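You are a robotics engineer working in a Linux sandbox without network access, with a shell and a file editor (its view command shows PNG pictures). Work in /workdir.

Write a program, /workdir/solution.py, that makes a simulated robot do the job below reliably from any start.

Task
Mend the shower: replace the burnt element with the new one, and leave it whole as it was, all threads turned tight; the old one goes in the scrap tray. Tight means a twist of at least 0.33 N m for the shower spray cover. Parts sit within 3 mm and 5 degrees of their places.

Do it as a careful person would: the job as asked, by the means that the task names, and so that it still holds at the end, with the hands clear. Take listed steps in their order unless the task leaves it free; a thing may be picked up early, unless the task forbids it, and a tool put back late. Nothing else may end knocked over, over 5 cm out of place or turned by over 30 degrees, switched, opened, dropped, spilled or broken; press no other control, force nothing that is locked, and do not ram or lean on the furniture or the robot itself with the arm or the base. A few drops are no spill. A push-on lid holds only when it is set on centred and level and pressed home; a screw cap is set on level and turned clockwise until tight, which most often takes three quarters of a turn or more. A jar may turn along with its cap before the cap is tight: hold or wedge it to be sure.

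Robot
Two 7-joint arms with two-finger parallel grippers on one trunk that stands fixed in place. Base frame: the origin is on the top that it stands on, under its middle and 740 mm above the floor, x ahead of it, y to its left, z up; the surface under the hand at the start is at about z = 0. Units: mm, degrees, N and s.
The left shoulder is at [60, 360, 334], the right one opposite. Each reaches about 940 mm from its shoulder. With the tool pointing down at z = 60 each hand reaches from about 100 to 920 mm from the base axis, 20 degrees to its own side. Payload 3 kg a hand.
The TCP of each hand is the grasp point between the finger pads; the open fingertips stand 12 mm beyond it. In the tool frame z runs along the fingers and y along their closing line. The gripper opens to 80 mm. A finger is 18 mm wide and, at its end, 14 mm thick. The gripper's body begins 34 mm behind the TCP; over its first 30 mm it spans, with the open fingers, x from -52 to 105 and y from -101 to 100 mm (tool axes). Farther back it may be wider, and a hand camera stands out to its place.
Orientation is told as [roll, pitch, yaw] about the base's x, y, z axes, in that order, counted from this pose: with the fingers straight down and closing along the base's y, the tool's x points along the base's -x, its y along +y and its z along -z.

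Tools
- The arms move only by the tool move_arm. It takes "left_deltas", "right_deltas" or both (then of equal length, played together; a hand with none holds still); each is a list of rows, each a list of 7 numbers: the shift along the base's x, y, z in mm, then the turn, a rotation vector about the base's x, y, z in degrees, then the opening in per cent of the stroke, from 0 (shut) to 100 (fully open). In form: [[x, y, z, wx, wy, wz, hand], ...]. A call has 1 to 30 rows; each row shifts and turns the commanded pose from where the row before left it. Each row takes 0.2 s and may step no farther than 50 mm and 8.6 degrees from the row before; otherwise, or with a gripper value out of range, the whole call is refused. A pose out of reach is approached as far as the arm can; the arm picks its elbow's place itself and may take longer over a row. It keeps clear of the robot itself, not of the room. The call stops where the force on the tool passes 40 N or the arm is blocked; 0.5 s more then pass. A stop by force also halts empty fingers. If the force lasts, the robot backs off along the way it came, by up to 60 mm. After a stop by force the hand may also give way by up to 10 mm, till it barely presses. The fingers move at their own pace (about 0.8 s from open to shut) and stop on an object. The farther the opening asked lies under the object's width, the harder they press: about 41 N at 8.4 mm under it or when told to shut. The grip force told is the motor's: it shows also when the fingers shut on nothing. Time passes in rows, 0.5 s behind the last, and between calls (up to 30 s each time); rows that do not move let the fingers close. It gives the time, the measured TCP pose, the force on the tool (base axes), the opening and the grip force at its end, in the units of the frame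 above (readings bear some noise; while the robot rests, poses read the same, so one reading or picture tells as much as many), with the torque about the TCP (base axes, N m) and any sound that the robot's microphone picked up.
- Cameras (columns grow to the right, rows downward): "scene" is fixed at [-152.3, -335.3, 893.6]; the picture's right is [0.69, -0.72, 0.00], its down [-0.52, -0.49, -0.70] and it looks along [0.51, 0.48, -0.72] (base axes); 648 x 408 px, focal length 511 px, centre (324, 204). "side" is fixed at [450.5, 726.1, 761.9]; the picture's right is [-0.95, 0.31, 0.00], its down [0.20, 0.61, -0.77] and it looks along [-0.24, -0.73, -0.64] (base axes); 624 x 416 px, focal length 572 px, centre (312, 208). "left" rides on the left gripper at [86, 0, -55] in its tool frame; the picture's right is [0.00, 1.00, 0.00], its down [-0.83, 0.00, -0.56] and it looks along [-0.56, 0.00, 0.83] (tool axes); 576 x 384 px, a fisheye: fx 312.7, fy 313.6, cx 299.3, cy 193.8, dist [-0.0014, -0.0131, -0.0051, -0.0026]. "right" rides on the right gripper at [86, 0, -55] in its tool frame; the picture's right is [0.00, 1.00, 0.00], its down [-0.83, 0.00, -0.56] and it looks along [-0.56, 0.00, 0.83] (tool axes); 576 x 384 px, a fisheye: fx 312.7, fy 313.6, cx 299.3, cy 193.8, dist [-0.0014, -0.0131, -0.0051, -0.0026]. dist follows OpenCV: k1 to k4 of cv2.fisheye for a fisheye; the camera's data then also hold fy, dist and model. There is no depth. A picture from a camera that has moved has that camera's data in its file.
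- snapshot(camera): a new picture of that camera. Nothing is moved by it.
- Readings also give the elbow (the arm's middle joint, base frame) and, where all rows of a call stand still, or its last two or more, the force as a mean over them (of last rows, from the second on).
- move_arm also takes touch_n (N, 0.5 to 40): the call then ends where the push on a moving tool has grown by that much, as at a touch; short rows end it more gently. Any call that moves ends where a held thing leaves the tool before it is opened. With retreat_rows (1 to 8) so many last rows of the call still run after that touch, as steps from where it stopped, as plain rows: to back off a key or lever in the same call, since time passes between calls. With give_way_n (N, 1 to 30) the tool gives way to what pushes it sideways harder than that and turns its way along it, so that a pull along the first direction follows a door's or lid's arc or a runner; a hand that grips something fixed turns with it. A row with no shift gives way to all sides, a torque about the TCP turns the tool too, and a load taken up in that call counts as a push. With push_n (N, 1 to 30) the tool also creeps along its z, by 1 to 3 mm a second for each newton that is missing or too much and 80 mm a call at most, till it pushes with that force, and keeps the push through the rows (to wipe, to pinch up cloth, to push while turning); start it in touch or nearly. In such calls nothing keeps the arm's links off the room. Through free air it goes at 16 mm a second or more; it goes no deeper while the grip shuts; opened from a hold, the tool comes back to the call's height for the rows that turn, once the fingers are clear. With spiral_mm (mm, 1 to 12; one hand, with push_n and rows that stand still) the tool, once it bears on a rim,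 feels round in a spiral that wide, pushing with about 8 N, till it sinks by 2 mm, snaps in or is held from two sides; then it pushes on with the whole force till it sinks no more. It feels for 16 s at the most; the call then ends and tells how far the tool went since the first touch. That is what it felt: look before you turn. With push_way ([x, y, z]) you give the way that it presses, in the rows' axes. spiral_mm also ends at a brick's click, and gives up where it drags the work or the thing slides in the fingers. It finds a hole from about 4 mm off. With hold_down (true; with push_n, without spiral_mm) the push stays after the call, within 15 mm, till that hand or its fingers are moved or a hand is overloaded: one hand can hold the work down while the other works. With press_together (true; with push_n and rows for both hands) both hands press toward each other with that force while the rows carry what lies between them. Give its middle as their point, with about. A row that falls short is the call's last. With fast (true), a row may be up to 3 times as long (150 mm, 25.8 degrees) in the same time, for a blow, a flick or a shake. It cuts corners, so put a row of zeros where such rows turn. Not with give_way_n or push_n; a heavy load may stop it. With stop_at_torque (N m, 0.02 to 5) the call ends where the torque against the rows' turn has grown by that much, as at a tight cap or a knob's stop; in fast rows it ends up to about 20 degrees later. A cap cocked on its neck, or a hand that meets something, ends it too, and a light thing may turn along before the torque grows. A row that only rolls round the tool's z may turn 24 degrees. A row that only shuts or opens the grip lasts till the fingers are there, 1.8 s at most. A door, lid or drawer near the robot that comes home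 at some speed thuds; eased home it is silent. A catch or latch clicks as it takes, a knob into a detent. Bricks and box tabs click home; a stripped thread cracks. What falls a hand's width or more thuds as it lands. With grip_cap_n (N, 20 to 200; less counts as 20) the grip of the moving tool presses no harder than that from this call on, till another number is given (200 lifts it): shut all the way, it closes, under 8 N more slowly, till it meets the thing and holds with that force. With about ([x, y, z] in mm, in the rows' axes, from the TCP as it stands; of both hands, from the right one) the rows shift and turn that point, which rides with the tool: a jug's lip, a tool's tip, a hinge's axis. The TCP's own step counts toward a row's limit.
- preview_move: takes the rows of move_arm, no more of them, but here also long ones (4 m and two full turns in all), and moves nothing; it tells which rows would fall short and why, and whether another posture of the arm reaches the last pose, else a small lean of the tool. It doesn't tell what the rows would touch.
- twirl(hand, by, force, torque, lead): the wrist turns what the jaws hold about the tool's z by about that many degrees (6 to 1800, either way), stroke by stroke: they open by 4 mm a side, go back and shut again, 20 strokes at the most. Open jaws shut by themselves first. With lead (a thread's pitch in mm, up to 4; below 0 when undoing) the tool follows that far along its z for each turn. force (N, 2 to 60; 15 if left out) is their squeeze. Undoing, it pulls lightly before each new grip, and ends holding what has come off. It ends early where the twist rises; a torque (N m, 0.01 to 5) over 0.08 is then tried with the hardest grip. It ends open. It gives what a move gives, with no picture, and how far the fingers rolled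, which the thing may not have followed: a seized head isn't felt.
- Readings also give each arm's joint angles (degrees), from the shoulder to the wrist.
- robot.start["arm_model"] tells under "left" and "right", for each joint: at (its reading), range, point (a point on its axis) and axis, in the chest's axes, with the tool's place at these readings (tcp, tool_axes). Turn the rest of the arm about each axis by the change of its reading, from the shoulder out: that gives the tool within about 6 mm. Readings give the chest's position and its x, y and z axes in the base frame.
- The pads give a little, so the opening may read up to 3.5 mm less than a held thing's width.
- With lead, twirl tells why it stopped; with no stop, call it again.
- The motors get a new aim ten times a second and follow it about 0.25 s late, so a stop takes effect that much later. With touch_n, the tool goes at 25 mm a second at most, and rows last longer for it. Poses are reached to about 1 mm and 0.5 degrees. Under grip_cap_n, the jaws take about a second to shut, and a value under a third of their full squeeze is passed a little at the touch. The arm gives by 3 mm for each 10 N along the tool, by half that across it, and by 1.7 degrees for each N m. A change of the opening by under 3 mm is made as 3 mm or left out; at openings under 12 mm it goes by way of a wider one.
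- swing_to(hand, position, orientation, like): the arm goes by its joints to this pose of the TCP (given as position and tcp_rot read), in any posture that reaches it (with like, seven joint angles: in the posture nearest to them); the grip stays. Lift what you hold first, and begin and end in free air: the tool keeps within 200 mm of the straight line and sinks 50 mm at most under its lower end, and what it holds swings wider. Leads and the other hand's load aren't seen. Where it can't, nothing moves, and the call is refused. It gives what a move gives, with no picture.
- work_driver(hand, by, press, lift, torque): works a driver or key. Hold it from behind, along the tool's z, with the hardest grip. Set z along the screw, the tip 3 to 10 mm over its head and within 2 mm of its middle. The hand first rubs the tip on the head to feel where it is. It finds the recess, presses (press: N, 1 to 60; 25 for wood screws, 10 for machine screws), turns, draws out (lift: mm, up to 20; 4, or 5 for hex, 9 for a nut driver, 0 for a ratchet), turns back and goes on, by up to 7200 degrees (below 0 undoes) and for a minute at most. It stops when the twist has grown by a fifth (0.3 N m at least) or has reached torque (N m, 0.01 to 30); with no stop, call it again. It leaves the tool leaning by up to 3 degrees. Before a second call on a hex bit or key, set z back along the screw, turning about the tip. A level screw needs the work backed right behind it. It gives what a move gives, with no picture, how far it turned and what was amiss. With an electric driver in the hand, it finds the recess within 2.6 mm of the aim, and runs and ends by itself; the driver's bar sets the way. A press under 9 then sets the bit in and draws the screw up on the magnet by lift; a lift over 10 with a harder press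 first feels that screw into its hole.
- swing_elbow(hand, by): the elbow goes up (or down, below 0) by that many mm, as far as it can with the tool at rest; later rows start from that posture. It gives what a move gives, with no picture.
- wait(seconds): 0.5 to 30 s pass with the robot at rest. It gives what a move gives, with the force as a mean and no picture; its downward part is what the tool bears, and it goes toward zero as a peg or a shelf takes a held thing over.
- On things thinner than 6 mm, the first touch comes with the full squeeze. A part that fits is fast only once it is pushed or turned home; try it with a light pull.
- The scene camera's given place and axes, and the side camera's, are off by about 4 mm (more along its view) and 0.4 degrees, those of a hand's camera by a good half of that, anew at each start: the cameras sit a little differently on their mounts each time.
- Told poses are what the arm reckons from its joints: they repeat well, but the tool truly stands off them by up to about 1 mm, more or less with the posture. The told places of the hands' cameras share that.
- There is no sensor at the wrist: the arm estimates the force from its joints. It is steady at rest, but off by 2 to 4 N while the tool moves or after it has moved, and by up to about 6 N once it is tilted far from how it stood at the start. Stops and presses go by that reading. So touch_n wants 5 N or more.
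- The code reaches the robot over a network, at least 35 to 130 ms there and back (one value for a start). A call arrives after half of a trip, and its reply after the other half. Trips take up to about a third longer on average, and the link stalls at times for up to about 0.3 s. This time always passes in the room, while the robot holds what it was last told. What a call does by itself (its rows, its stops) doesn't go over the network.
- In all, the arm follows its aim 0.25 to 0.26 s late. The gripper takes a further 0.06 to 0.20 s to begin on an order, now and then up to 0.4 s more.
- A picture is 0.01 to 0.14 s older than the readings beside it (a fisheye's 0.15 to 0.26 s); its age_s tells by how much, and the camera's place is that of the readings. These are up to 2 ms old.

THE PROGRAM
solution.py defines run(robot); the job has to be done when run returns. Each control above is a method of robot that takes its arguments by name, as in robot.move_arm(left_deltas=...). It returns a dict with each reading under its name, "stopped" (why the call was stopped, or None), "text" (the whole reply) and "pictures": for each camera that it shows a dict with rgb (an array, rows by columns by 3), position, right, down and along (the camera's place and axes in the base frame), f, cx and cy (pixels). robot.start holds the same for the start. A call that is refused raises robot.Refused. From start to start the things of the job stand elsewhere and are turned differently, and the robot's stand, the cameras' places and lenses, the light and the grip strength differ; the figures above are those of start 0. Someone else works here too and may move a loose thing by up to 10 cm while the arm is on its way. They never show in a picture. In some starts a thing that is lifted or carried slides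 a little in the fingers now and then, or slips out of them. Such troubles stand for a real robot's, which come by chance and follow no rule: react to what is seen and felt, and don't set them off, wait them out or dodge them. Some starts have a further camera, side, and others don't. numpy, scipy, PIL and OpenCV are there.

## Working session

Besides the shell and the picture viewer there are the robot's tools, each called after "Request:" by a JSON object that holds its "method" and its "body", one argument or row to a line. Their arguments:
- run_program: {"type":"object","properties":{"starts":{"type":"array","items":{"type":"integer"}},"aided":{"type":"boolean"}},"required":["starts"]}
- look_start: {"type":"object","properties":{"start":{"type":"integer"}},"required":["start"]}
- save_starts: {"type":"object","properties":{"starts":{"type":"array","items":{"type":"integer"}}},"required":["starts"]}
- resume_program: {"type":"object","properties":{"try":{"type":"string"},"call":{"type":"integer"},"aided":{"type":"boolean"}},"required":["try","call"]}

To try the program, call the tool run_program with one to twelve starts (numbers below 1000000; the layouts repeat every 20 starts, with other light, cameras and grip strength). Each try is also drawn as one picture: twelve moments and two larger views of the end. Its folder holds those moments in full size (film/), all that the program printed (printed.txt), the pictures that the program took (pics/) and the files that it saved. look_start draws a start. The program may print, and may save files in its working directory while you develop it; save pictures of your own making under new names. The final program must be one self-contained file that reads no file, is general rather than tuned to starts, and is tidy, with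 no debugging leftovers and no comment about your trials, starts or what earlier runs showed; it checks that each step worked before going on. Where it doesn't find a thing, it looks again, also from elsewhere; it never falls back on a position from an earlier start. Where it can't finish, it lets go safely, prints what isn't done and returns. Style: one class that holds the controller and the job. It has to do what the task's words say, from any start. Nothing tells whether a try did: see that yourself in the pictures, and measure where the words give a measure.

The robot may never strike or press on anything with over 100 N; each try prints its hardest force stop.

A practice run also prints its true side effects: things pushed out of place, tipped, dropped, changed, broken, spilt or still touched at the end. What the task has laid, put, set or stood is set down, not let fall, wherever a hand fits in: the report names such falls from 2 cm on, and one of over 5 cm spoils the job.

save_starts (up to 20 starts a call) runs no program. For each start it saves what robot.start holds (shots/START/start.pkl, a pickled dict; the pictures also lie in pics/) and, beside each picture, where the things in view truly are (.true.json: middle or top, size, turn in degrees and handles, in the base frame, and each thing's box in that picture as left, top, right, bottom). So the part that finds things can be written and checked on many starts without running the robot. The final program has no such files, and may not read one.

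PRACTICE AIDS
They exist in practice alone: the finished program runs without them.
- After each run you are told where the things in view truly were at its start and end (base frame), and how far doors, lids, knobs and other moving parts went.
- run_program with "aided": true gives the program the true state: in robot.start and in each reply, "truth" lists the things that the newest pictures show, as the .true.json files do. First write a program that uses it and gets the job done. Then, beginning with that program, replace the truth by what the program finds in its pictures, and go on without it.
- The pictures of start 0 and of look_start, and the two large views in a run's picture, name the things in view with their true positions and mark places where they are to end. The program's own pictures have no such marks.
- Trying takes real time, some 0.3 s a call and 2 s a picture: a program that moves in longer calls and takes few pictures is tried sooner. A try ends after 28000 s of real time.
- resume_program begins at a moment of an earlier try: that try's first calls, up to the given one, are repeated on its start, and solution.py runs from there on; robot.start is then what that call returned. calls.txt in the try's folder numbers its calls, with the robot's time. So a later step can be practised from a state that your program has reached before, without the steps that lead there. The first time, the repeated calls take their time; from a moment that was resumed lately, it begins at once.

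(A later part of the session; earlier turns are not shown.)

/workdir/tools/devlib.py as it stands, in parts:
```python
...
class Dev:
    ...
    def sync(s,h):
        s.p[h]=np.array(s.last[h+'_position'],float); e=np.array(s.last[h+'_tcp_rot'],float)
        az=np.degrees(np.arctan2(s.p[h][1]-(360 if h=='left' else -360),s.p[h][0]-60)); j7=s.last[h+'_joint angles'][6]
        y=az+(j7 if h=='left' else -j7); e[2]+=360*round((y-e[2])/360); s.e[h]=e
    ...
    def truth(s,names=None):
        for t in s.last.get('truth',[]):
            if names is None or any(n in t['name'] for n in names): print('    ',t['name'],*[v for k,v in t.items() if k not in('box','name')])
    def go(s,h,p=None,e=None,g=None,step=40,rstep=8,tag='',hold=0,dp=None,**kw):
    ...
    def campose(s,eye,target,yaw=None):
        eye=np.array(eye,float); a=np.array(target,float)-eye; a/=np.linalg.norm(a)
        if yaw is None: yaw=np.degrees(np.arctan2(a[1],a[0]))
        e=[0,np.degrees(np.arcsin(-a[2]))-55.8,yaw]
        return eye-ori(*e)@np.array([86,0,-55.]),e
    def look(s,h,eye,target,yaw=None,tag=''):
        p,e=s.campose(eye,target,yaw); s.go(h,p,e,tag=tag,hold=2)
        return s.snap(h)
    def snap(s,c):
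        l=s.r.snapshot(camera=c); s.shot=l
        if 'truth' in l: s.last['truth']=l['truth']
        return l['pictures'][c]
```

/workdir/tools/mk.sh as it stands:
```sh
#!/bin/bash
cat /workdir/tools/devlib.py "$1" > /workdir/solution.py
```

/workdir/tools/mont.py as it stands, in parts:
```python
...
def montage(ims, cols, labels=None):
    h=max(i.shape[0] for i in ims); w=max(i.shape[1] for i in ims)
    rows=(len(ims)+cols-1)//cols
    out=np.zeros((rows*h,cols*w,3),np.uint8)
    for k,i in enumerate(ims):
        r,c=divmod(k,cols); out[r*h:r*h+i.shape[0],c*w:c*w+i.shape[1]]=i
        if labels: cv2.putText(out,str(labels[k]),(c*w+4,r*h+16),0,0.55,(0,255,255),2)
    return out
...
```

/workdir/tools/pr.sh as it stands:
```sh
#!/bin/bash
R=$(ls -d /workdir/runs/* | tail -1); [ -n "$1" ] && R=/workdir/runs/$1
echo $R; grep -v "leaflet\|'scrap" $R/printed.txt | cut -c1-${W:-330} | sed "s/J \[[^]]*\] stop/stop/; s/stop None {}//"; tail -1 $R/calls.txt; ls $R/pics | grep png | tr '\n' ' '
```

```bash
cd /workdir && tail -3 runs/017_start1/calls.txt; cat > exp/e16.py <<'EOF'
def run(robot):
    d=Dev(robot); h='right'; sh=d.show; quiet=lambda *a:None
    N=['cover']
    d.go(h,g=100,hold=3); d.go(h,[275,0,146],[0,0,d.e[h][2]+150],hold=2)
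    d.last=robot.swing_elbow(hand=h,by=200); print(d.last['text']); d.sync(h)
    d.go(h,[275,0,146],[0,0,d.e[h][2]],hold=2)
    d.snap(h); d.truth(N)
    for k in range(2):
        d.last=robot.twirl(hand=h,by=400,force=30,torque=0.45,lead=2); print(d.last['text']); d.sync(h)
        d.snap(h); d.truth(N)
    d.go(h,g=0,hold=3)
    for j in range(10):
        d.go(h,e=d.e[h]-[0,0,2],rstep=22,hold=3); d.snap(h); d.truth(N)
EOF
tools/mk.sh exp/e16.py
```

```text
385 508.1 s move_arm
386 509.7 s move_arm
387 510.6 s move_arm
```

```bash
cd /workdir && sed -i 's/\[0,0,d.e\[h\]\[2\]+150\]/[0,0,d.e[h][2]-90]/' exp/e16.py && tools/mk.sh exp/e16.py
```

```text
(no output)
```

Request:
{"method": "resume_program", "body": {
  "try": "017_start1",
  "call": 387,
  "aided": true
}}

```text
start 1: the program ran to its end; ended at 562 s after 30 calls; force stops 1, the hardest at 40 N; side effects: pe cover is still touched; picture: runs/018_start1/film.png
truly, at the start (base frame, mm): new element middle [304.0, -244.0, 12.0], turned -52.0 degrees; shower spray cover middle [275.0, 0.0, 121.0], turned -90.0 degrees; scrap top [260.0, 185.0, 4.0], turned -90.0 degrees; electric shower leaflet middle [604.0, 23.0, 133.0], turned -91.0 degrees; scrap tray middle [260.0, 185.0, 15.0], turned -90.0 degrees
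truly, at the end (base frame, mm): new element middle [304.0, -244.0, 12.0], turned -52.0 degrees; shower spray cover middle [275.0, 0.0, 121.0], turned -126.0 degrees; scrap top [260.0, 185.0, 4.0], turned -90.0 degrees; scrap tray middle [260.0, 185.0, 15.0], turned -90.0 degrees; electric shower leaflet middle [604.0, 23.0, 133.0], turned -91.0 degrees
.0 0 [87.0, 154.0]
 t 546.0 r [275.0, 0.3, 145.2] [0.0, -0.2, 46.8] F [0.4, -0.5, 0.9] T [0.05, -0.04, -0.02] w 56.7 39.7 J [-5, -2, 65, 153, 4, 28, 9] stop None {}
 t 547.5 r [275.0, 0.3, 145.2] [0.0, -0.2, 45.8] F [0.2, -2.7, 2.4] T [0.16, -0.07, 0.48] w 56.7 40.1 J [-5, -2, 65, 153, 4, 28, 10] stop None {}
     shower spray cover [275.0, 0.0, 121.0] [101.0, 101.0, 67.0] -124.0 0 [87.0, 154.0]
 t 549.0 r [275.0, 0.3, 145.1] [0.0, -0.2, 43.5] F [-0.6, -2.1, 1.9] T [0.25, -0.16, 0.45] w 56.7 40.4 J [-5, -2, 65, 153, 4, 28, 12] stop None {}
     shower spray cover [275.0, 0.0, 121.0] [101.0, 101.0, 67.0] -126.0 0 [87.0, 154.0]
 t 550.6 r [275.3, 0.5, 145.2] [0.0, -0.2, 42.4] F [1.1, 0.7, 0.3] T [0.11, -0.26, 1.24] w 56.4 39.1 J [-5, -2, 65, 153, 4, 28, 14] stop None {}
     shower spray cover [275.0, 0.0, 121.0] [101.0, 101.0, 67.0] -126.0 0 [87.0, 154.0]
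 t 552.1 r [275.5, 0.7, 145.1] [0.0, -0.3, 41.8] F [0.9, -2.4, 2.4] T [-0.06, 0.09, 1.62] w 56.7 39.9 J [-5, -2, 65, 153, 4, 28, 14] stop None {}
     shower spray cover [275.0, 0.0, 121.0] [101.0, 101.0, 67.0] -126.0 0 [87.0, 154.0]
 t 553.8 r [275.5, 0.6, 145.3] [-0.1, -0.4, 39.2] F [5.7, 2.8, 0.4] T [0.11, 0.28, 1.43] w 56.9 39.8 J [-5, -2, 65, 153, 4, 28, 17] stop None {}
     shower spray cover [275.0, 0.0, 121.0] [101.0, 101.0, 67.0] -126.0 0 [87.0, 154.0]
 t 555.3 r [275.4, 0.4, 145.5] [-0.2, -0.5, 37.0] F [7.5, 2.9, -0.2] T [0.06, 0.57, 1.12] w 57.2 40.7 J [-5, -3, 65, 153, 4, 28, 19] stop None {}
     shower spray cover [275.0, 0.0, 121.0] [101.0, 101.0, 67.0] -126.0 0 [87.0, 154.0]
 t 556.9 r [275.5, 0.5, 145.5] [0.0, -0.4, 35.2] F [5.3, 0.6, -0.4] T [0.04, 0.17, 1.2] w 57.5 39.9 J [-5, -2, 65, 153, 4, 28, 21] stop None {}
     shower spray cover [275.0, 0.0, 121.0] [101.0, 101.0, 67.0] -126.0 0 [87.0, 154.0]
 t 558.5 r [275.3, 0.3, 145.6] [0.0, -0.5, 32.4] F [4.2, 0.5, -0.2] T [0.3, 0.34, 0.79] w 57.7 40.4 J [-5, -3, 65, 153, 5, 28, 23] stop None {}
     shower spray cover [275.0, 0.0, 121.0] [101.0, 101.0, 67.0] -126.0 0 [87.0, 154.0]
 t 560.1 r [276.0, 0.8, 145.9] [0.0, -0.5, 31.0] F [6.2, -1.3, 0.4] T [0.19, 0.25, 1.03] w 57.7 40.1 J [-5, -3, 65, 153, 4, 28, 25] stop None {}
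     shower spray cover [275.0, 0.0, 121.0] [101.0, 101.0, 67.0] -126.0 0 [87.0, 154.0]
 t 561.7 r [275.1, 0.1, 146.0] [-0.1, -0.5, 28.8] F [2.2, 1.5, 0.0] T [-0.13, -0.39, 1.32] w 57.5 39.5 J [-5, -3, 65, 153, 5, 28, 27] stop None {}
     shower spray cover [275.0, 0.0, 121.0] [101.0, 101.0, 67.0] -126.0 0 [87.0, 154.0]
```

```bash
cd /workdir && grep -v "^left\|^chest" runs/018_start1/printed.txt | cut -c1-330
```

```text
 t 512.6 r [276.8, -1.2, 146.1] [0.1, 0.7, 157.8] F [0.8, -0.5, 0.1] T [-0.02, 0.08, -0.05] w 80.1 0.0 J [-2, -2, 61, 153, 3, 28, -101] stop None {}
 t 516.1 r [274.8, -2.5, 144.7] [-0.2, 0.0, 67.7] F [1.2, -1.1, 0.0] T [0.18, 0.18, 0.04] w 80.1 0.1 J [-5, -3, 65, 153, 5, 28, -12] stop None {}
t: 517.0
right_position: [274.8, -2.5, 144.7]
right_tcp_rot: [-0.2, 0.0, 67.8]
right_wrist_force: [1.2, -1.1, 0.0]
right_ft_torque: [0.18, 0.18, 0.02]
right_gripper_width: 80.1
right_grasp_force: 0.0
right_joint angles: [-4.9, -2.9, 64.9, 153.2, 5.1, 28.1, -12.3]
right_elbow: [85.1, -286.9, 651.0]
right hand out of reach, approached as far as the arm can: row 1
stops so far: 3, the hardest at 44 N
 t 518.3 r [274.4, 0.4, 145.6] [0.3, 0.0, 67.8] F [0.8, -1.9, -0.5] T [0.32, -0.07, -0.01] w 80.1 0.0 J [-5, -2, 65, 153, 5, 29, -12] stop None {}
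     shower spray cover [275.0, 0.0, 121.0] [101.0, 101.0, 67.0] -96.0 0 [87.0, 154.0]
t: 531.5
right_position: [274.8, 0.3, 145.5]
right_tcp_rot: [0.0, -0.2, 47.9]
right_wrist_force: [0.8, -0.3, 0.7]
right_mean force: [0.75, -0.33, 0.68]
right_ft_torque: [-0.01, -0.05, 0.07]
right_gripper_width: 72.8
right_grasp_force: 0.0
right_joint angles: [-5.2, -2.5, 65.3, 152.8, 4.9, 28.1, 7.8]
right_elbow: [87.0, -286.9, 651.0]
stops so far: 3, the hardest at 44 N
fingers rolled: 11.0
strokes: 2
stopped: the twist at the wrist rose to the torque asked for
     shower spray cover [275.0, 0.0, 121.0] [101.0, 101.0, 67.0] -121.0 0 [87.0, 154.0]
t: 544.0
right_position: [275.0, 0.3, 145.1]
right_tcp_rot: [0.0, -0.2, 46.8]
right_wrist_force: [0.2, -0.3, 0.8]
right_mean force: [0.29, -0.14, 0.65]
right_ft_torque: [0.0, 0.05, 0.01]
right_gripper_width: 71.5
right_grasp_force: 0.0
right_joint angles: [-4.6, -2.4, 64.6, 152.8, 4.5, 28.1, 9.1]
right_elbow: [88.0, -288.0, 651.0]
stops so far: 3, the hardest at 44 N
fingers rolled: 1.0
strokes: 2
stopped: the twist at the wrist rose to the torque asked for
     shower spray cover [275.0, 0.0, 121.0] [101.0, 101.0, 67.0] -123.0 0 [87.0, 154.0]
 t 546.0 r [275.0, 0.3, 145.2] [0.0, -0.2, 46.8] F [0.4, -0.5, 0.9] T [0.05, -0.04, -0.02] w 56.7 39.7 J [-5, -2, 65, 153, 4, 28, 9] stop None {}
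 t 547.5 r [275.0, 0.3, 145.2] [0.0, -0.2, 45.8] F [0.2, -2.7, 2.4] T [0.16, -0.07, 0.48] w 56.7 40.1 J [-5, -2, 65, 153, 4, 28, 10] stop None {}
     shower spray cover [275.0, 0.0, 121.0] [101.0, 101.0, 67.0] -124.0 0 [87.0, 154.0]
 t 549.0 r [275.0, 0.3, 145.1] [0.0, -0.2, 43.5] F [-0.6, -2.1, 1.9] T [0.25, -0.16, 0.45] w 56.7 40.4 J [-5, -2, 65, 153, 4, 28, 12] stop None {}
     shower spray cover [275.0, 0.0, 121.0] [101.0, 101.0, 67.0] -126.0 0 [87.0, 154.0]
 t 550.6 r [275.3, 0.5, 145.2] [0.0, -0.2, 42.4] F [1.1, 0.7, 0.3] T [0.11, -0.26, 1.24] w 56.4 39.1 J [-5, -2, 65, 153, 4, 28, 14] stop None {}
     shower spray cover [275.0, 0.0, 121.0] [101.0, 101.0, 67.0] -126.0 0 [87.0, 154.0]
 t 552.1 r [275.5, 0.7, 145.1] [0.0, -0.3, 41.8] F [0.9, -2.4, 2.4] T [-0.06, 0.09, 1.62] w 56.7 39.9 J [-5, -2, 65, 153, 4, 28, 14] stop None {}
     shower spray cover [275.0, 0.0, 121.0] [101.0, 101.0, 67.0] -126.0 0 [87.0, 154.0]
 t 553.8 r [275.5, 0.6, 145.3] [-0.1, -0.4, 39.2] F [5.7, 2.8, 0.4] T [0.11, 0.28, 1.43] w 56.9 39.8 J [-5, -2, 65, 153, 4, 28, 17] stop None {}
     shower spray cover [275.0, 0.0, 121.0] [101.0, 101.0, 67.0] -126.0 0 [87.0, 154.0]
 t 555.3 r [275.4, 0.4, 145.5] [-0.2, -0.5, 37.0] F [7.5, 2.9, -0.2] T [0.06, 0.57, 1.12] w 57.2 40.7 J [-5, -3, 65, 153, 4, 28, 19] stop None {}
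     shower spray cover [275.0, 0.0, 121.0] [101.0, 101.0, 67.0] -126.0 0 [87.0, 154.0]
 t 556.9 r [275.5, 0.5, 145.5] [0.0, -0.4, 35.2] F [5.3, 0.6, -0.4] T [0.04, 0.17, 1.2] w 57.5 39.9 J [-5, -2, 65, 153, 4, 28, 21] stop None {}
     shower spray cover [275.0, 0.0, 121.0] [101.0, 101.0, 67.0] -126.0 0 [87.0, 154.0]
 t 558.5 r [275.3, 0.3, 145.6] [0.0, -0.5, 32.4] F [4.2, 0.5, -0.2] T [0.3, 0.34, 0.79] w 57.7 40.4 J [-5, -3, 65, 153, 5, 28, 23] stop None {}
     shower spray cover [275.0, 0.0, 121.0] [101.0, 101.0, 67.0] -126.0 0 [87.0, 154.0]
 t 560.1 r [276.0, 0.8, 145.9] [0.0, -0.5, 31.0] F [6.2, -1.3, 0.4] T [0.19, 0.25, 1.03] w 57.7 40.1 J [-5, -3, 65, 153, 4, 28, 25] stop None {}
     shower spray cover [275.0, 0.0, 121.0] [101.0, 101.0, 67.0] -126.0 0 [87.0, 154.0]
 t 561.7 r [275.1, 0.1, 146.0] [-0.1, -0.5, 28.8] F [2.2, 1.5, 0.0] T [-0.13, -0.39, 1.32] w 57.5 39.5 J [-5, -3, 65, 153, 5, 28, 27] stop None {}
     shower spray cover [275.0, 0.0, 121.0] [101.0, 101.0, 67.0] -126.0 0 [87.0, 154.0]
```

```bash
cd /workdir
cat tools/mont.py tools/rot.py; python3 tools/mont.py v/a.png 3 0.8 shots/{0,5,6,12,17,18}/pics/000_scene.png
```

```text
import sys, cv2, numpy as np
def montage(ims, cols, labels=None):
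    h=max(i.shape[0] for i in ims); w=max(i.shape[1] for i in ims)
    rows=(len(ims)+cols-1)//cols
    out=np.zeros((rows*h,cols*w,3),np.uint8)
    for k,i in enumerate(ims):
        r,c=divmod(k,cols); out[r*h:r*h+i.shape[0],c*w:c*w+i.shape[1]]=i
        if labels: cv2.putText(out,str(labels[k]),(c*w+4,r*h+16),0,0.55,(0,255,255),2)
    return out
if __name__=='__main__':
    out,cols,sc=sys.argv[1],int(sys.argv[2]),float(sys.argv[3])
    fs=sys.argv[4:]
    ims=[cv2.resize(cv2.imread(f),None,fx=sc,fy=sc,interpolation=cv2.INTER_CUBIC if sc>1 else cv2.INTER_AREA) for f in fs]
    cv2.imwrite(out,montage(ims,cols,[f[-26:] for f in fs]))
import sys, cv2, numpy as np
sys.path.insert(0,'/workdir/tools')
from mont import montage
out,cols,sc=sys.argv[1],int(sys.argv[2]),float(sys.argv[3])
fs=sys.argv[4:]
ims=[cv2.resize(cv2.imread(f)[::-1,::-1],None,fx=sc,fy=sc,interpolation=cv2.INTER_CUBIC) for f in fs]
cv2.imwrite(out,montage(ims,cols,[f[-16:] for f in fs]))
```

View /workdir/v/a.png

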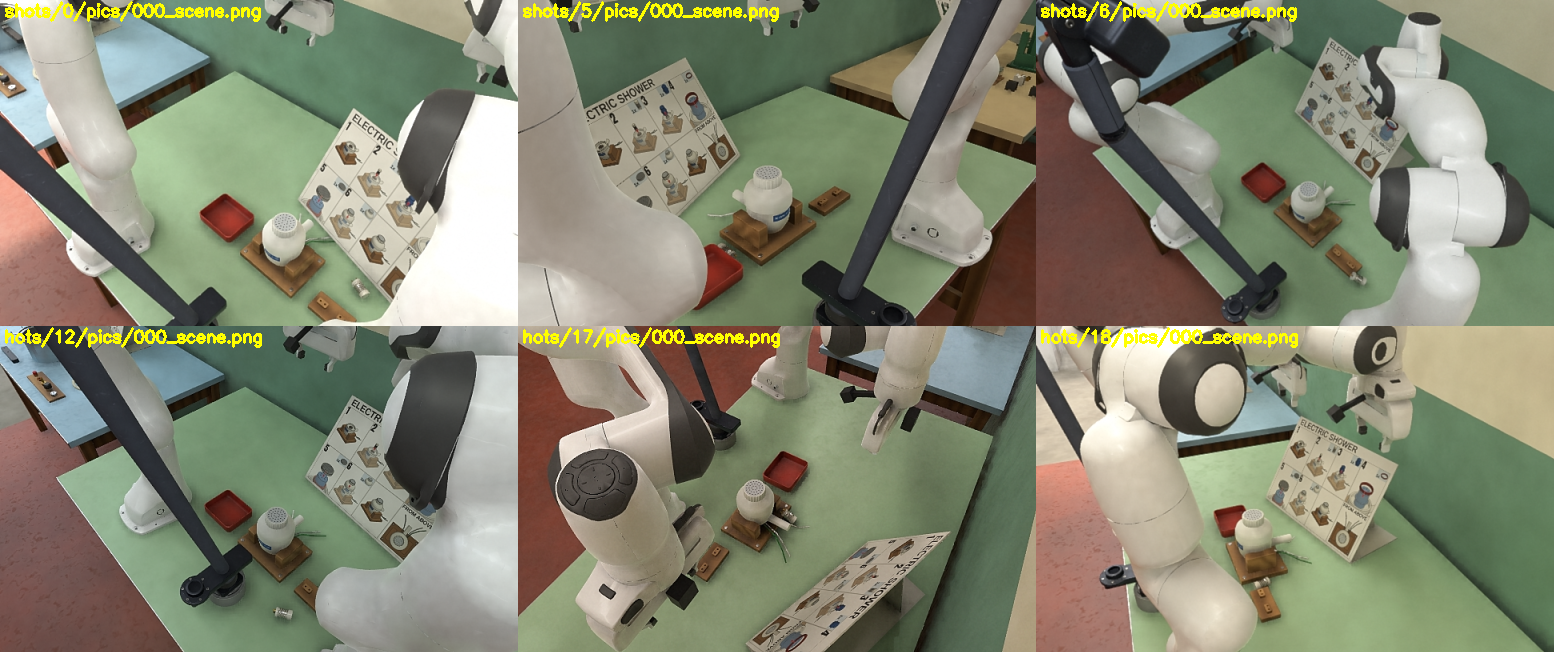

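```bash
cd /workdir && for r in runs/0*; do echo $r $(ls $r/pics 2>/dev/null | grep -c png); done; python3 - <<'EOF'
import json,glob
for s in range(20):
    T={}
    for f in glob.glob(f'shots/{s}/pics/*.true.json'):
        for t in json.load(open(f))['things']: T[t['name']]=t
    c=T.get('shower spray cover',{}).get('centre'); e=T.get('new element',{}); l=T.get('electric shower leaflet',{})
    print(s,c,e.get('centre'),e.get('yaw'),e.get('tilt'),'rel',[round(a-b) for a,b in zip(e['centre'][:2],c[:2])] if e and c else None,'leaf',l.get('centre'),l.get('yaw'),'tray',T.get('scrap tray',{}).get('centre'),T.get('scrap tray',{}).get('yaw'))
EOF
```

```text
runs/002_start1 16
runs/003_start1 13
runs/004_start1 8
runs/005_start1 19
runs/006_start1 6
runs/007_start1 8
runs/008_start1 11
runs/009_start1 12
runs/010_start1 9
runs/011_start1 1
runs/012_start1 28
runs/013_start1 12
runs/014_start1 21
runs/015_start1 19
runs/016_start1 19
runs/017_start1 24
runs/018_start1 13
0 [275.0, 0.0, 121.0] [339.0, -185.0, 12.0] 160.0 90 rel [64, -185] leaf [489.0, -133.0, 133.0] -104.0 tray None None
1 [275.0, 0.0, 121.0] [304.0, -244.0, 12.0] -52.0 90 rel [29, -244] leaf [604.0, 23.0, 133.0] -91.0 tray [260.0, 185.0, 15.0] -90.0
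2 [275.0, 0.0, 121.0] [202.0, -95.0, 12.0] 136.0 90 rel [-73, -95] leaf [553.0, -60.0, 133.0] -107.0 tray None None
3 [275.0, 100.0, 121.0] [175.0, -62.0, 12.0] 70.0 90 rel [-100, -162] leaf [527.0, 131.0, 133.0] -99.0 tray [260.0, 285.0, 15.0] -90.0
4 [225.0, -50.0, 121.0] [297.0, -151.0, 12.0] -77.0 90 rel [72, -101] leaf [491.0, -13.0, 133.0] -74.0 tray None None
5 [275.0, -100.0, 121.0] [279.0, 14.0, 11.0] 90.0 90 rel [4, 114] leaf [577.0, -41.0, 133.0] -70.0 tray None None
6 [275.0, 100.0, 121.0] [227.0, -141.0, 19.0] -117.0 112 rel [-48, -241] leaf [631.0, 231.0, 133.0] -97.0 tray None None
7 [275.0, 0.0, 121.0] [242.0, 114.0, 11.0] 90.0 90 rel [-33, 114] leaf [566.0, -8.0, 133.0] -89.0 tray None None
8 [275.0, 0.0, 121.0] [170.0, -152.0, 12.0] -88.0 90 rel [-105, -152] leaf [652.0, -29.0, 133.0] -94.0 tray [260.0, 185.0, 15.0] -90.0
9 [275.0, 0.0, 121.0] [166.0, -98.0, 12.0] 158.0 90 rel [-109, -98] leaf [595.0, 53.0, 133.0] -72.0 tray [260.0, 185.0, 15.0] -90.0
10 [225.0, 50.0, 121.0] [239.0, -138.0, 12.0] -59.0 90 rel [14, -188] leaf [470.0, -28.0, 133.0] -105.0 tray None None
11 [275.0, 0.0, 121.0] [337.0, -190.0, 12.0] 106.0 90 rel [62, -190] leaf [644.0, 18.0, 133.0] -91.0 tray None None
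12 [175.0, 0.0, 121.0] [56.0, -147.0, 12.0] -57.0 90 rel [-119, -147] leaf [514.0, -91.0, 133.0] -98.0 tray None None
13 [275.0, 100.0, 121.0] [348.0, -38.0, 12.0] 109.0 90 rel [73, -138] leaf [541.0, 50.0, 133.0] -108.0 tray None None
14 [225.0, -50.0, 121.0] [128.0, -46.0, 12.0] 137.0 90 rel [-97, 4] leaf [507.0, 57.0, 133.0] -108.0 tray None None
15 [275.0, -50.0, 121.0] [169.0, -82.0, 12.0] 48.0 90 rel [-106, -32] leaf [512.0, -117.0, 133.0] -97.0 tray [260.0, 135.0, 15.0] -90.0
16 [275.0, 0.0, 121.0] [306.0, -141.0, 12.0] 10.0 90 rel [31, -141] leaf [541.0, 107.0, 133.0] -97.0 tray None None
17 [275.0, -200.0, 121.0] [350.0, -152.0, 21.0] 48.0 119 rel [75, 48] leaf [598.0, -330.0, 133.0] -109.0 tray [260.0, -15.0, 15.0] -90.0
18 [275.0, 50.0, 121.0] [261.0, -58.0, 11.0] -78.0 90 rel [-14, -108] leaf [549.0, 165.0, 133.0] -74.0 tray [260.0, 235.0, 15.0] -90.0
19 [275.0, 0.0, 121.0] [164.0, -174.0, 12.0] 169.0 90 rel [-111, -174] leaf [520.0, 29.0, 133.0] -85.0 tray None None
```

```bash
cd /workdir && cat > exp/e17.py <<'EOF'
def run(robot):
    d=Dev(robot); sh=d.show; quiet=lambda *a:None
    d.show=quiet
    d.go('right',[420,-330,380],[0,0,60])
    d.go('left',[330,130,330],[0,0,0],g=40)
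    d.show=sh
    p,e=d.campose([330,-150,385],[330,130,385],90); print(p,e)
    d.go('right',p,e,hold=2)
    for yaw in (0,-90,-180,-270):
        d.go('left',e=[0,0,yaw],hold=3); d.snap('right')
        print('POSE',yaw,d.last['left_position'],d.last['left_tcp_rot'])
    d.go('left',[380,500,420],[0,0,0])
    # the cradle, from the side and from above
    d.go('right',[330,-200,400],[0,0,90])
    d.look('right',[275,-230,260],[275,-60,30],90)
    d.go('right',[275,-150,330],[0,0,90])
    d.look('right',[275,-114,300],[275,-114,0],90)
    d.look('right',[275,114,300],[275,114,0],90)
    d.look('right',[170,0,300],[200,0,0],0)
    d.look('right',[380,0,330],[380,0,0],0)
EOF
tools/mk.sh exp/e17.py
```

```text
(no output)
```

Request:
{"method": "run_program", "body": {
  "starts": [7],
  "aided": true
}}

```text
start 7: the program ran to its end; ended at 39 s after 25 calls; force stops 0; side effects: none; picture: runs/019_start7/film.png
truly, at the start (base frame, mm): new element middle [242.0, 114.0, 11.0], turned 90.0 degrees; shower spray cover middle [275.0, 0.0, 121.0], turned -90.0 degrees; scrap top [260.0, 185.0, 4.0], turned -90.0 degrees; electric shower leaflet middle [566.0, -8.0, 133.0], turned -89.0 degrees
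truly, at the end (base frame, mm): new element middle [242.0, 114.0, 11.0], turned 90.0 degrees; shower spray cover middle [275.0, 0.0, 121.0], turned -90.0 degrees; scrap top [260.0, 185.0, 4.0], turned -90.0 degrees; electric shower leaflet middle [566.0, -8.0, 133.0], turned -89.0 degrees; scrap tray middle [260.0, 185.0, 15.0], turned -90.0 degrees
[330.         -56.17139792 425.21434361] [0, np.float64(-55.8), 90]
 t 7.3 r [329.9, -56.7, 425.5] [-0.1, -55.6, 89.9] F [-1.3, -2.3, -0.2] T [0.13, -0.03, -0.11] w 80.0 0.0 J [62, -48, -21, 160, 45, 33, -79] stop None {}
 t 8.6 l [329.9, 129.9, 330.6] [0.0, 0.0, 0.0] F [0.5, 0.6, 2.0] T [0.03, 0.02, -0.05] w 32.3 0.0 J [19, -37, 20, 152, 13, 64, 29] stop None {}
POSE 0 [329.9, 129.9, 330.6] [0.0, 0.0, 0.0]
 t 10.8 l [329.7, 130.2, 330.3] [-0.1, 0.0, -90.1] F [0.5, 0.8, 1.2] T [-0.2, -0.12, -0.15] w 32.3 0.1 J [38, -35, 2, 152, 2, 63, -51] stop None {}
POSE -90 [329.7, 130.2, 330.3] [-0.1, 0.0, -90.1]
 t 13.1 l [329.5, 130.0, 330.2] [-0.1, -0.1, -179.9] F [1.8, -0.4, 1.3] T [0.09, 0.18, -0.1] w 32.3 0.1 J [56, -36, -14, 152, -10, 63, -131] stop None {}
POSE -180 [329.5, 130.0, 330.2] [-0.1, -0.1, -179.9]
 t 15.3 l [329.4, 129.8, 330.5] [-0.1, 0.2, 89.9] F [1.0, 0.5, 1.0] T [-0.1, 0.05, -0.04] w 32.3 0.0 J [81, -43, -36, 151, -26, 68, -207] stop None {}
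POSE -270 [329.4, 129.8, 330.5] [-0.1, 0.2, 89.9]
 t 23.3 l [380.6, 501.0, 418.7] [-0.3, -0.2, 0.2] F [2.0, -1.3, 0.3] T [0.06, 0.2, -0.04] w 32.3 0.1 J [-9, -39, -12, 141, -7, 77, -17] stop None {}
 t 25.2 r [329.7, -200.0, 400.4] [-0.1, -0.1, 89.9] F [0.9, 0.0, -0.6] T [-0.03, 0.02, 0.0] w 80.0 0.1 J [34, -46, -3, 149, -2, 77, -57] stop None {}
 t 27.4 r [275.0, -142.1, 209.4] [0.2, -2.2, 89.9] F [0.9, -0.9, 0.7] T [0.11, 0.06, 0.0] w 80.0 0.1 J [41, -34, 4, 171, 6, 41, -50] stop None {}
 t 28.8 r [274.9, -150.4, 330.1] [0.0, -0.1, 89.9] F [0.4, 0.0, -0.6] T [-0.05, 0.13, -0.08] w 80.0 0.1 J [40, -47, 4, 160, 3, 67, -49] stop None {}
 t 30.8 r [274.7, -73.6, 206.0] [-0.2, 34.2, 89.7] F [0.3, 0.3, 0.7] T [0.22, -0.13, 0.08] w 80.0 0.1 J [36, -4, 25, 142, -15, 73, -21] stop None {}
 t 33.0 r [275.1, 154.2, 206.2] [-0.3, 34.1, 89.7] F [2.0, -0.4, 0.5] T [0.36, -0.06, 0.07] w 80.0 0.1 J [48, 32, 28, 94, -22, 92, -7] stop None {}
 t 36.4 r [219.9, -0.7, 211.0] [0.0, 28.4, -0.2] F [1.0, 0.6, 1.5] T [-0.1, 0.11, -0.05] w 80.0 0.0 J [34, -7, 22, 145, 30, 62, 38] stop None {}
 t 38.6 r [420.5, -0.6, 237.2] [-0.1, 33.9, 0.1] F [1.8, -1.3, 1.2] T [-0.08, 0.09, -0.12] w 80.0 0.0 J [25, 16, 14, 112, 17, 81, 32] stop None {}
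```

```bash
cd /workdir && W=220 tools/pr.sh
```

```text
/workdir/runs/019_start7
[330.         -56.17139792 425.21434361] [0, np.float64(-55.8), 90]
 t 7.3 r [329.9, -56.7, 425.5] [-0.1, -55.6, 89.9] F [-1.3, -2.3, -0.2] T [0.13, -0.03, -0.11] w 80.0 0.0 
 t 8.6 l [329.9, 129.9, 330.6] [0.0, 0.0, 0.0] F [0.5, 0.6, 2.0] T [0.03, 0.02, -0.05] w 32.3 0.0 
POSE 0 [329.9, 129.9, 330.6] [0.0, 0.0, 0.0]
 t 10.8 l [329.7, 130.2, 330.3] [-0.1, 0.0, -90.1] F [0.5, 0.8, 1.2] T [-0.2, -0.12, -0.15] w 32.3 0.1 
POSE -90 [329.7, 130.2, 330.3] [-0.1, 0.0, -90.1]
 t 13.1 l [329.5, 130.0, 330.2] [-0.1, -0.1, -179.9] F [1.8, -0.4, 1.3] T [0.09, 0.18, -0.1] w 32.3 0.1 
POSE -180 [329.5, 130.0, 330.2] [-0.1, -0.1, -179.9]
 t 15.3 l [329.4, 129.8, 330.5] [-0.1, 0.2, 89.9] F [1.0, 0.5, 1.0] T [-0.1, 0.05, -0.04] w 32.3 0.0 
POSE -270 [329.4, 129.8, 330.5] [-0.1, 0.2, 89.9]
 t 23.3 l [380.6, 501.0, 418.7] [-0.3, -0.2, 0.2] F [2.0, -1.3, 0.3] T [0.06, 0.2, -0.04] w 32.3 0.1 
 t 25.2 r [329.7, -200.0, 400.4] [-0.1, -0.1, 89.9] F [0.9, 0.0, -0.6] T [-0.03, 0.02, 0.0] w 80.0 0.1 
 t 27.4 r [275.0, -142.1, 209.4] [0.2, -2.2, 89.9] F [0.9, -0.9, 0.7] T [0.11, 0.06, 0.0] w 80.0 0.1 
 t 28.8 r [274.9, -150.4, 330.1] [0.0, -0.1, 89.9] F [0.4, 0.0, -0.6] T [-0.05, 0.13, -0.08] w 80.0 0.1 
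 t 30.8 r [274.7, -73.6, 206.0] [-0.2, 34.2, 89.7] F [0.3, 0.3, 0.7] T [0.22, -0.13, 0.08] w 80.0 0.1 
 t 33.0 r [275.1, 154.2, 206.2] [-0.3, 34.1, 89.7] F [2.0, -0.4, 0.5] T [0.36, -0.06, 0.07] w 80.0 0.1 
 t 36.4 r [219.9, -0.7, 211.0] [0.0, 28.4, -0.2] F [1.0, 0.6, 1.5] T [-0.1, 0.11, -0.05] w 80.0 0.0 
 t 38.6 r [420.5, -0.6, 237.2] [-0.1, 33.9, 0.1] F [1.8, -1.3, 1.2] T [-0.08, 0.09, -0.12] w 80.0 0.0 
25 38.6 s snapshot
000_left.png 000_right.png 000_scene.png 000_side.png 006_right.png 008_right.png 011_right.png 013_right.png 020_right.png 023_right.png 026_right.png 028_right.png 031_right.png 
```

```bash
cd /workdir && cat runs/019_start7/pics/006_right.json | head -c 900; echo; cat > tools/cam.py <<'EOF'
import numpy as np, cv2, json, os
def load(png):
    j=json.load(open(png[:-4]+'.json')); j=j.get('camera',j) if isinstance(j.get('camera',None),dict) else j
    j['rgb']=cv2.imread(png)[:,:,::-1].copy(); return j
def project(c,P):
    P=np.asarray(P,float); A=np.array([c['right'],c['down'],c['along']],float)
    q=(P-np.array(c['position']))@A.T
    r=np.hypot(q[...,0],q[...,1])+1e-9
    if c.get('dist') is None: return np.stack([c['cx']+c['f']*q[...,0]/q[...,2],c['cy']+c['f']*q[...,1]/q[...,2]],-1)
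    t=np.arctan2(r,q[...,2]); k=c['dist']; t2=t*t
    d=t*(1+t2*(k[0]+t2*(k[1]+t2*(k[2]+t2*k[3]))))/r
    return np.stack([c['cx']+c['f']*d*q[...,0],c['cy']+c['fy']*d*q[...,1]],-1)
def ortho(c,o,u,v,ur,vr,s=2.0,grid=20):
    """picture resampled on the plane o+a*u+b*v, a in ur (columns), b in vr (rows, upward), s px a mm"""
    a=np.arange(ur[0],ur[1],1/s); b=np.arange(vr[1],vr[0],-1/s)
    P=np.array(o,float)+a[None,:,None]*np.array(u,float)+b[:,None,None]*np.array(v,float)
    m=project(c,P).astype(np.float32)
    im=cv2.remap(c['rgb'][:,:,::-1].copy(),m[...,0],m[...,1],cv2.INTER_CUBIC)
    if grid:
        ov=im.copy()
        for x in range(int(np.ceil(ur[0]/grid))*grid,int(ur[1]),grid):
            X=int(round((x-ur[0])*s)); cv2.line(ov,(X,0),(X,im.shape[0]),(0,255,255) if x else (0,0,255),1)
        for y in range(int(np.ceil(vr[0]/grid))*grid,int(vr[1]),grid):
            Y=int(round((vr[1]-y)*s)); cv2.line(ov,(0,Y),(im.shape[1],Y),(0,255,255) if y else (0,0,255),1)
        im=cv2.addWeighted(im,.7,ov,.3,0)
        for x in range(int(np.ceil(ur[0]/grid))*grid,int(ur[1]),grid): cv2.putText(im,str(x),(int((x-ur[0])*s)-10,12),0,.35,(255,255,0),1)
        for y in range(int(np.ceil(vr[0]/grid))*grid,int(vr[1]),grid): cv2.putText(im,str(y),(0,int((vr[1]-y)*s)+4),0,.35,(255,255,0),1)
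    return im
EOF
python3 - <<'EOF'
import sys; sys.path.insert(0,'tools')
from cam import *; from mont import montage
ims=[]
for n in ('006','008','011','013'):
    c=load(f'runs/019_start7/pics/{n}_right.png')
    ims.append(ortho(c,[329.7,130,330.4],[1,0,0],[0,0,1],(-130,130),(-25,175),2.6))
cv2.imwrite('v/a.png',montage(ims,2))
EOF
```

```text
{"position": [329.5, -150.4, 384.9], "right": [-1.0, 0.002, 0.0], "down": [0.0, 0.0027, 1.0], "along": [0.002, 1.0, -0.0027], "f": 312.7, "cx": 299.3, "cy": 193.8, "fy": 313.6, "dist": [-0.0014, -0.0131, -0.0051, -0.0026], "model": "fisheye", "age_s": 0.183}
```

View /workdir/v/a.png

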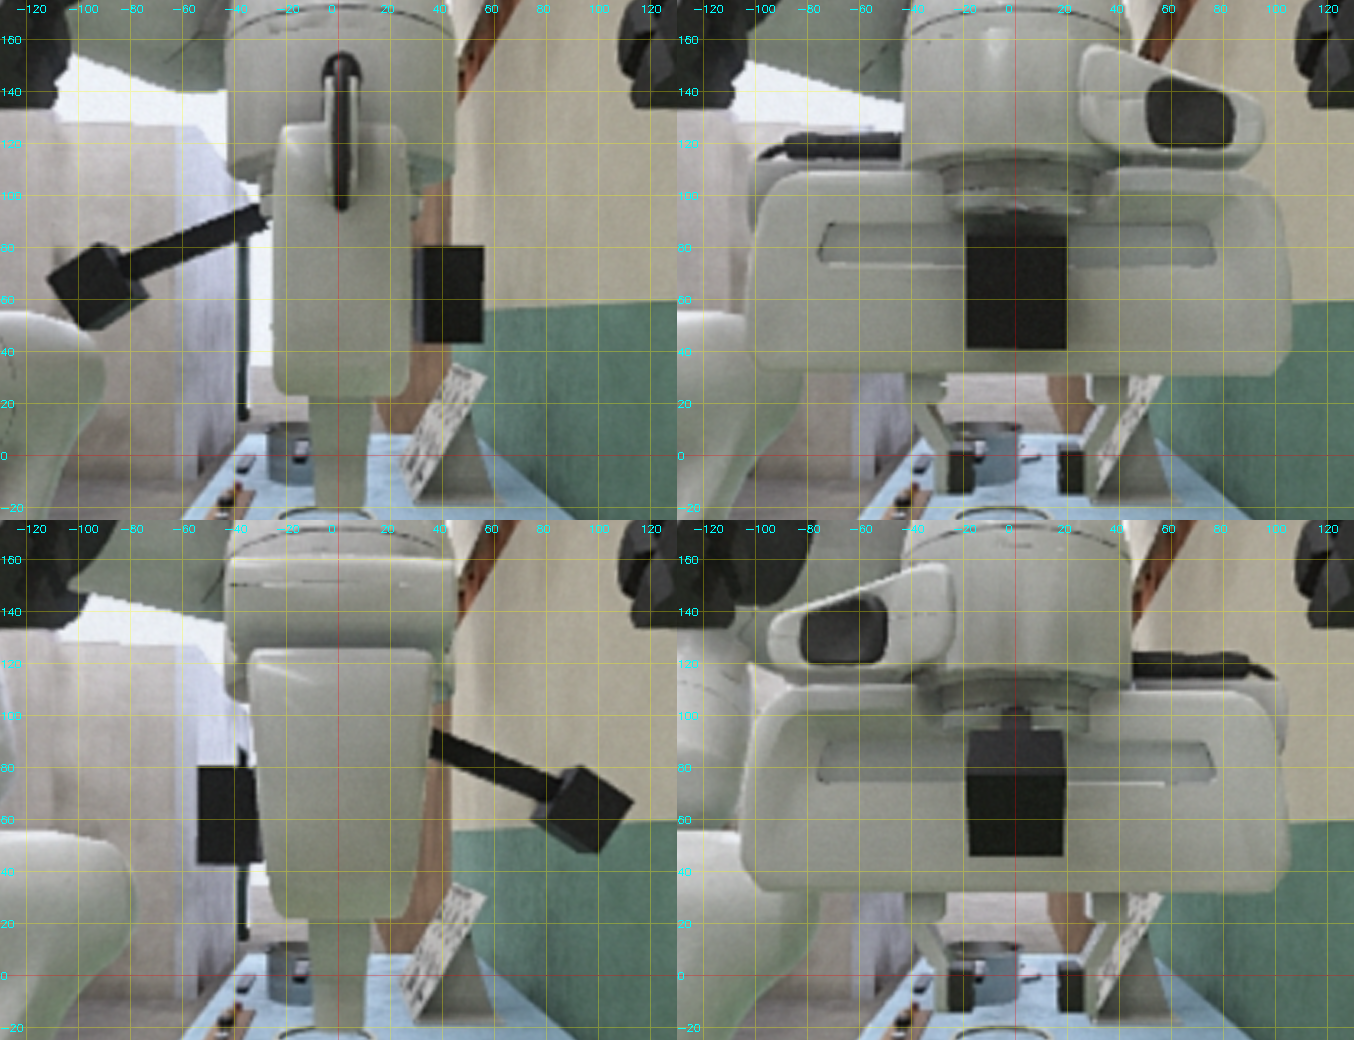

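```bash
cd /workdir
python3 - <<'EOF'
import sys; sys.path.insert(0,'tools')
from cam import *; from mont import montage
ims=[]
for n,z in (('023',0),('026',0),('028',0),('031',0)):
    c=load(f'runs/019_start7/pics/{n}_right.png')
    ims.append(ortho(c,[275,0,z],[0,1,0],[-1,0,0],(-240,250),(-190,120),1.6))
cv2.imwrite('v/a.png',montage(ims,2))
EOF
```

```text
(no output)
```

View /workdir/v/a.png

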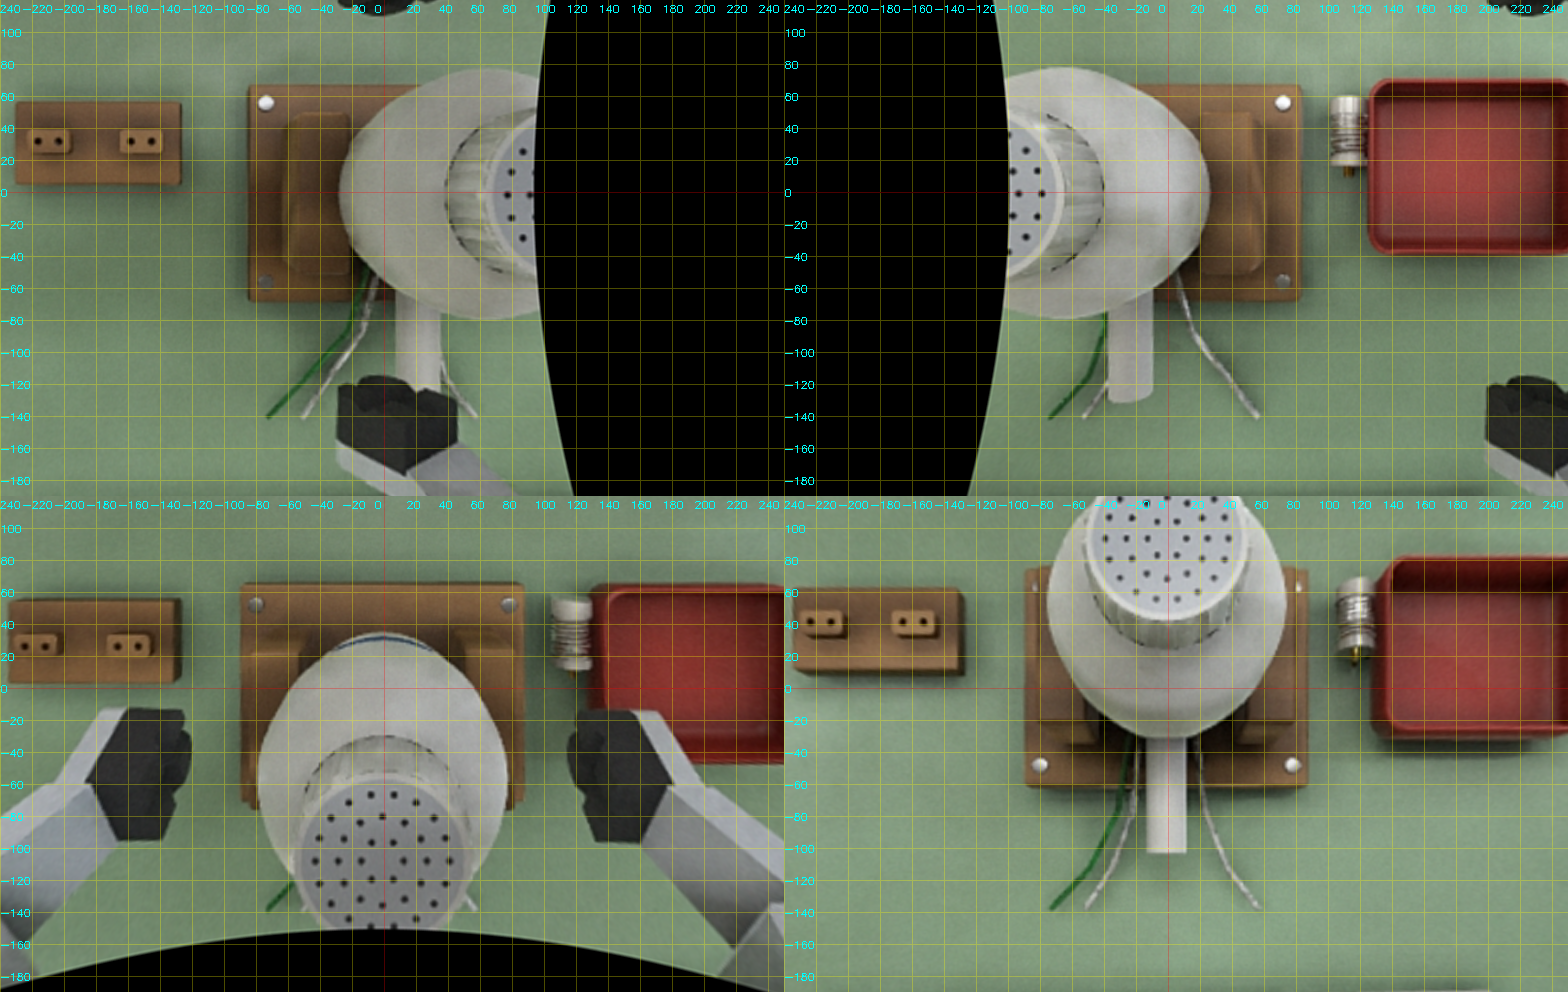

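```bash
cd /workdir
ls runs/010_start1/pics runs/012_start1/pics runs/013_start1/pics | grep png | tr '\n' ' '; python3 tools/rot.py v/a.png 3 0.9 $(ls runs/010_start1/pics/*.png | tail -5) $(ls runs/013_start1/pics/*.png | head -4)
```

```text
128_right.png 133_right.png 143_right.png 145_right.png 147_right.png 150_right.png 152_right.png 155_right.png 157_right.png 160_right.png 164_left.png 167_left.png 169_left.png 171_left.png 175_right.png 178_right.png 182_right.png 185_right.png 190_right.png 193_right.png 198_right.png 201_right.png 205_right.png 209_right.png 213_right.png 216_right.png 220_right.png 223_right.png 226_right.png 229_right.png 233_right.png 236_right.png 239_right.png 242_right.png 247_right.png 250_right.png 254_right.png 160_right.png 168_right.png 171_right.png 177_left.png 179_left.png 182_left.png 185_left.png 187_left.png 189_right.png 192_right.png 193_scene.png 194_side.png 
```

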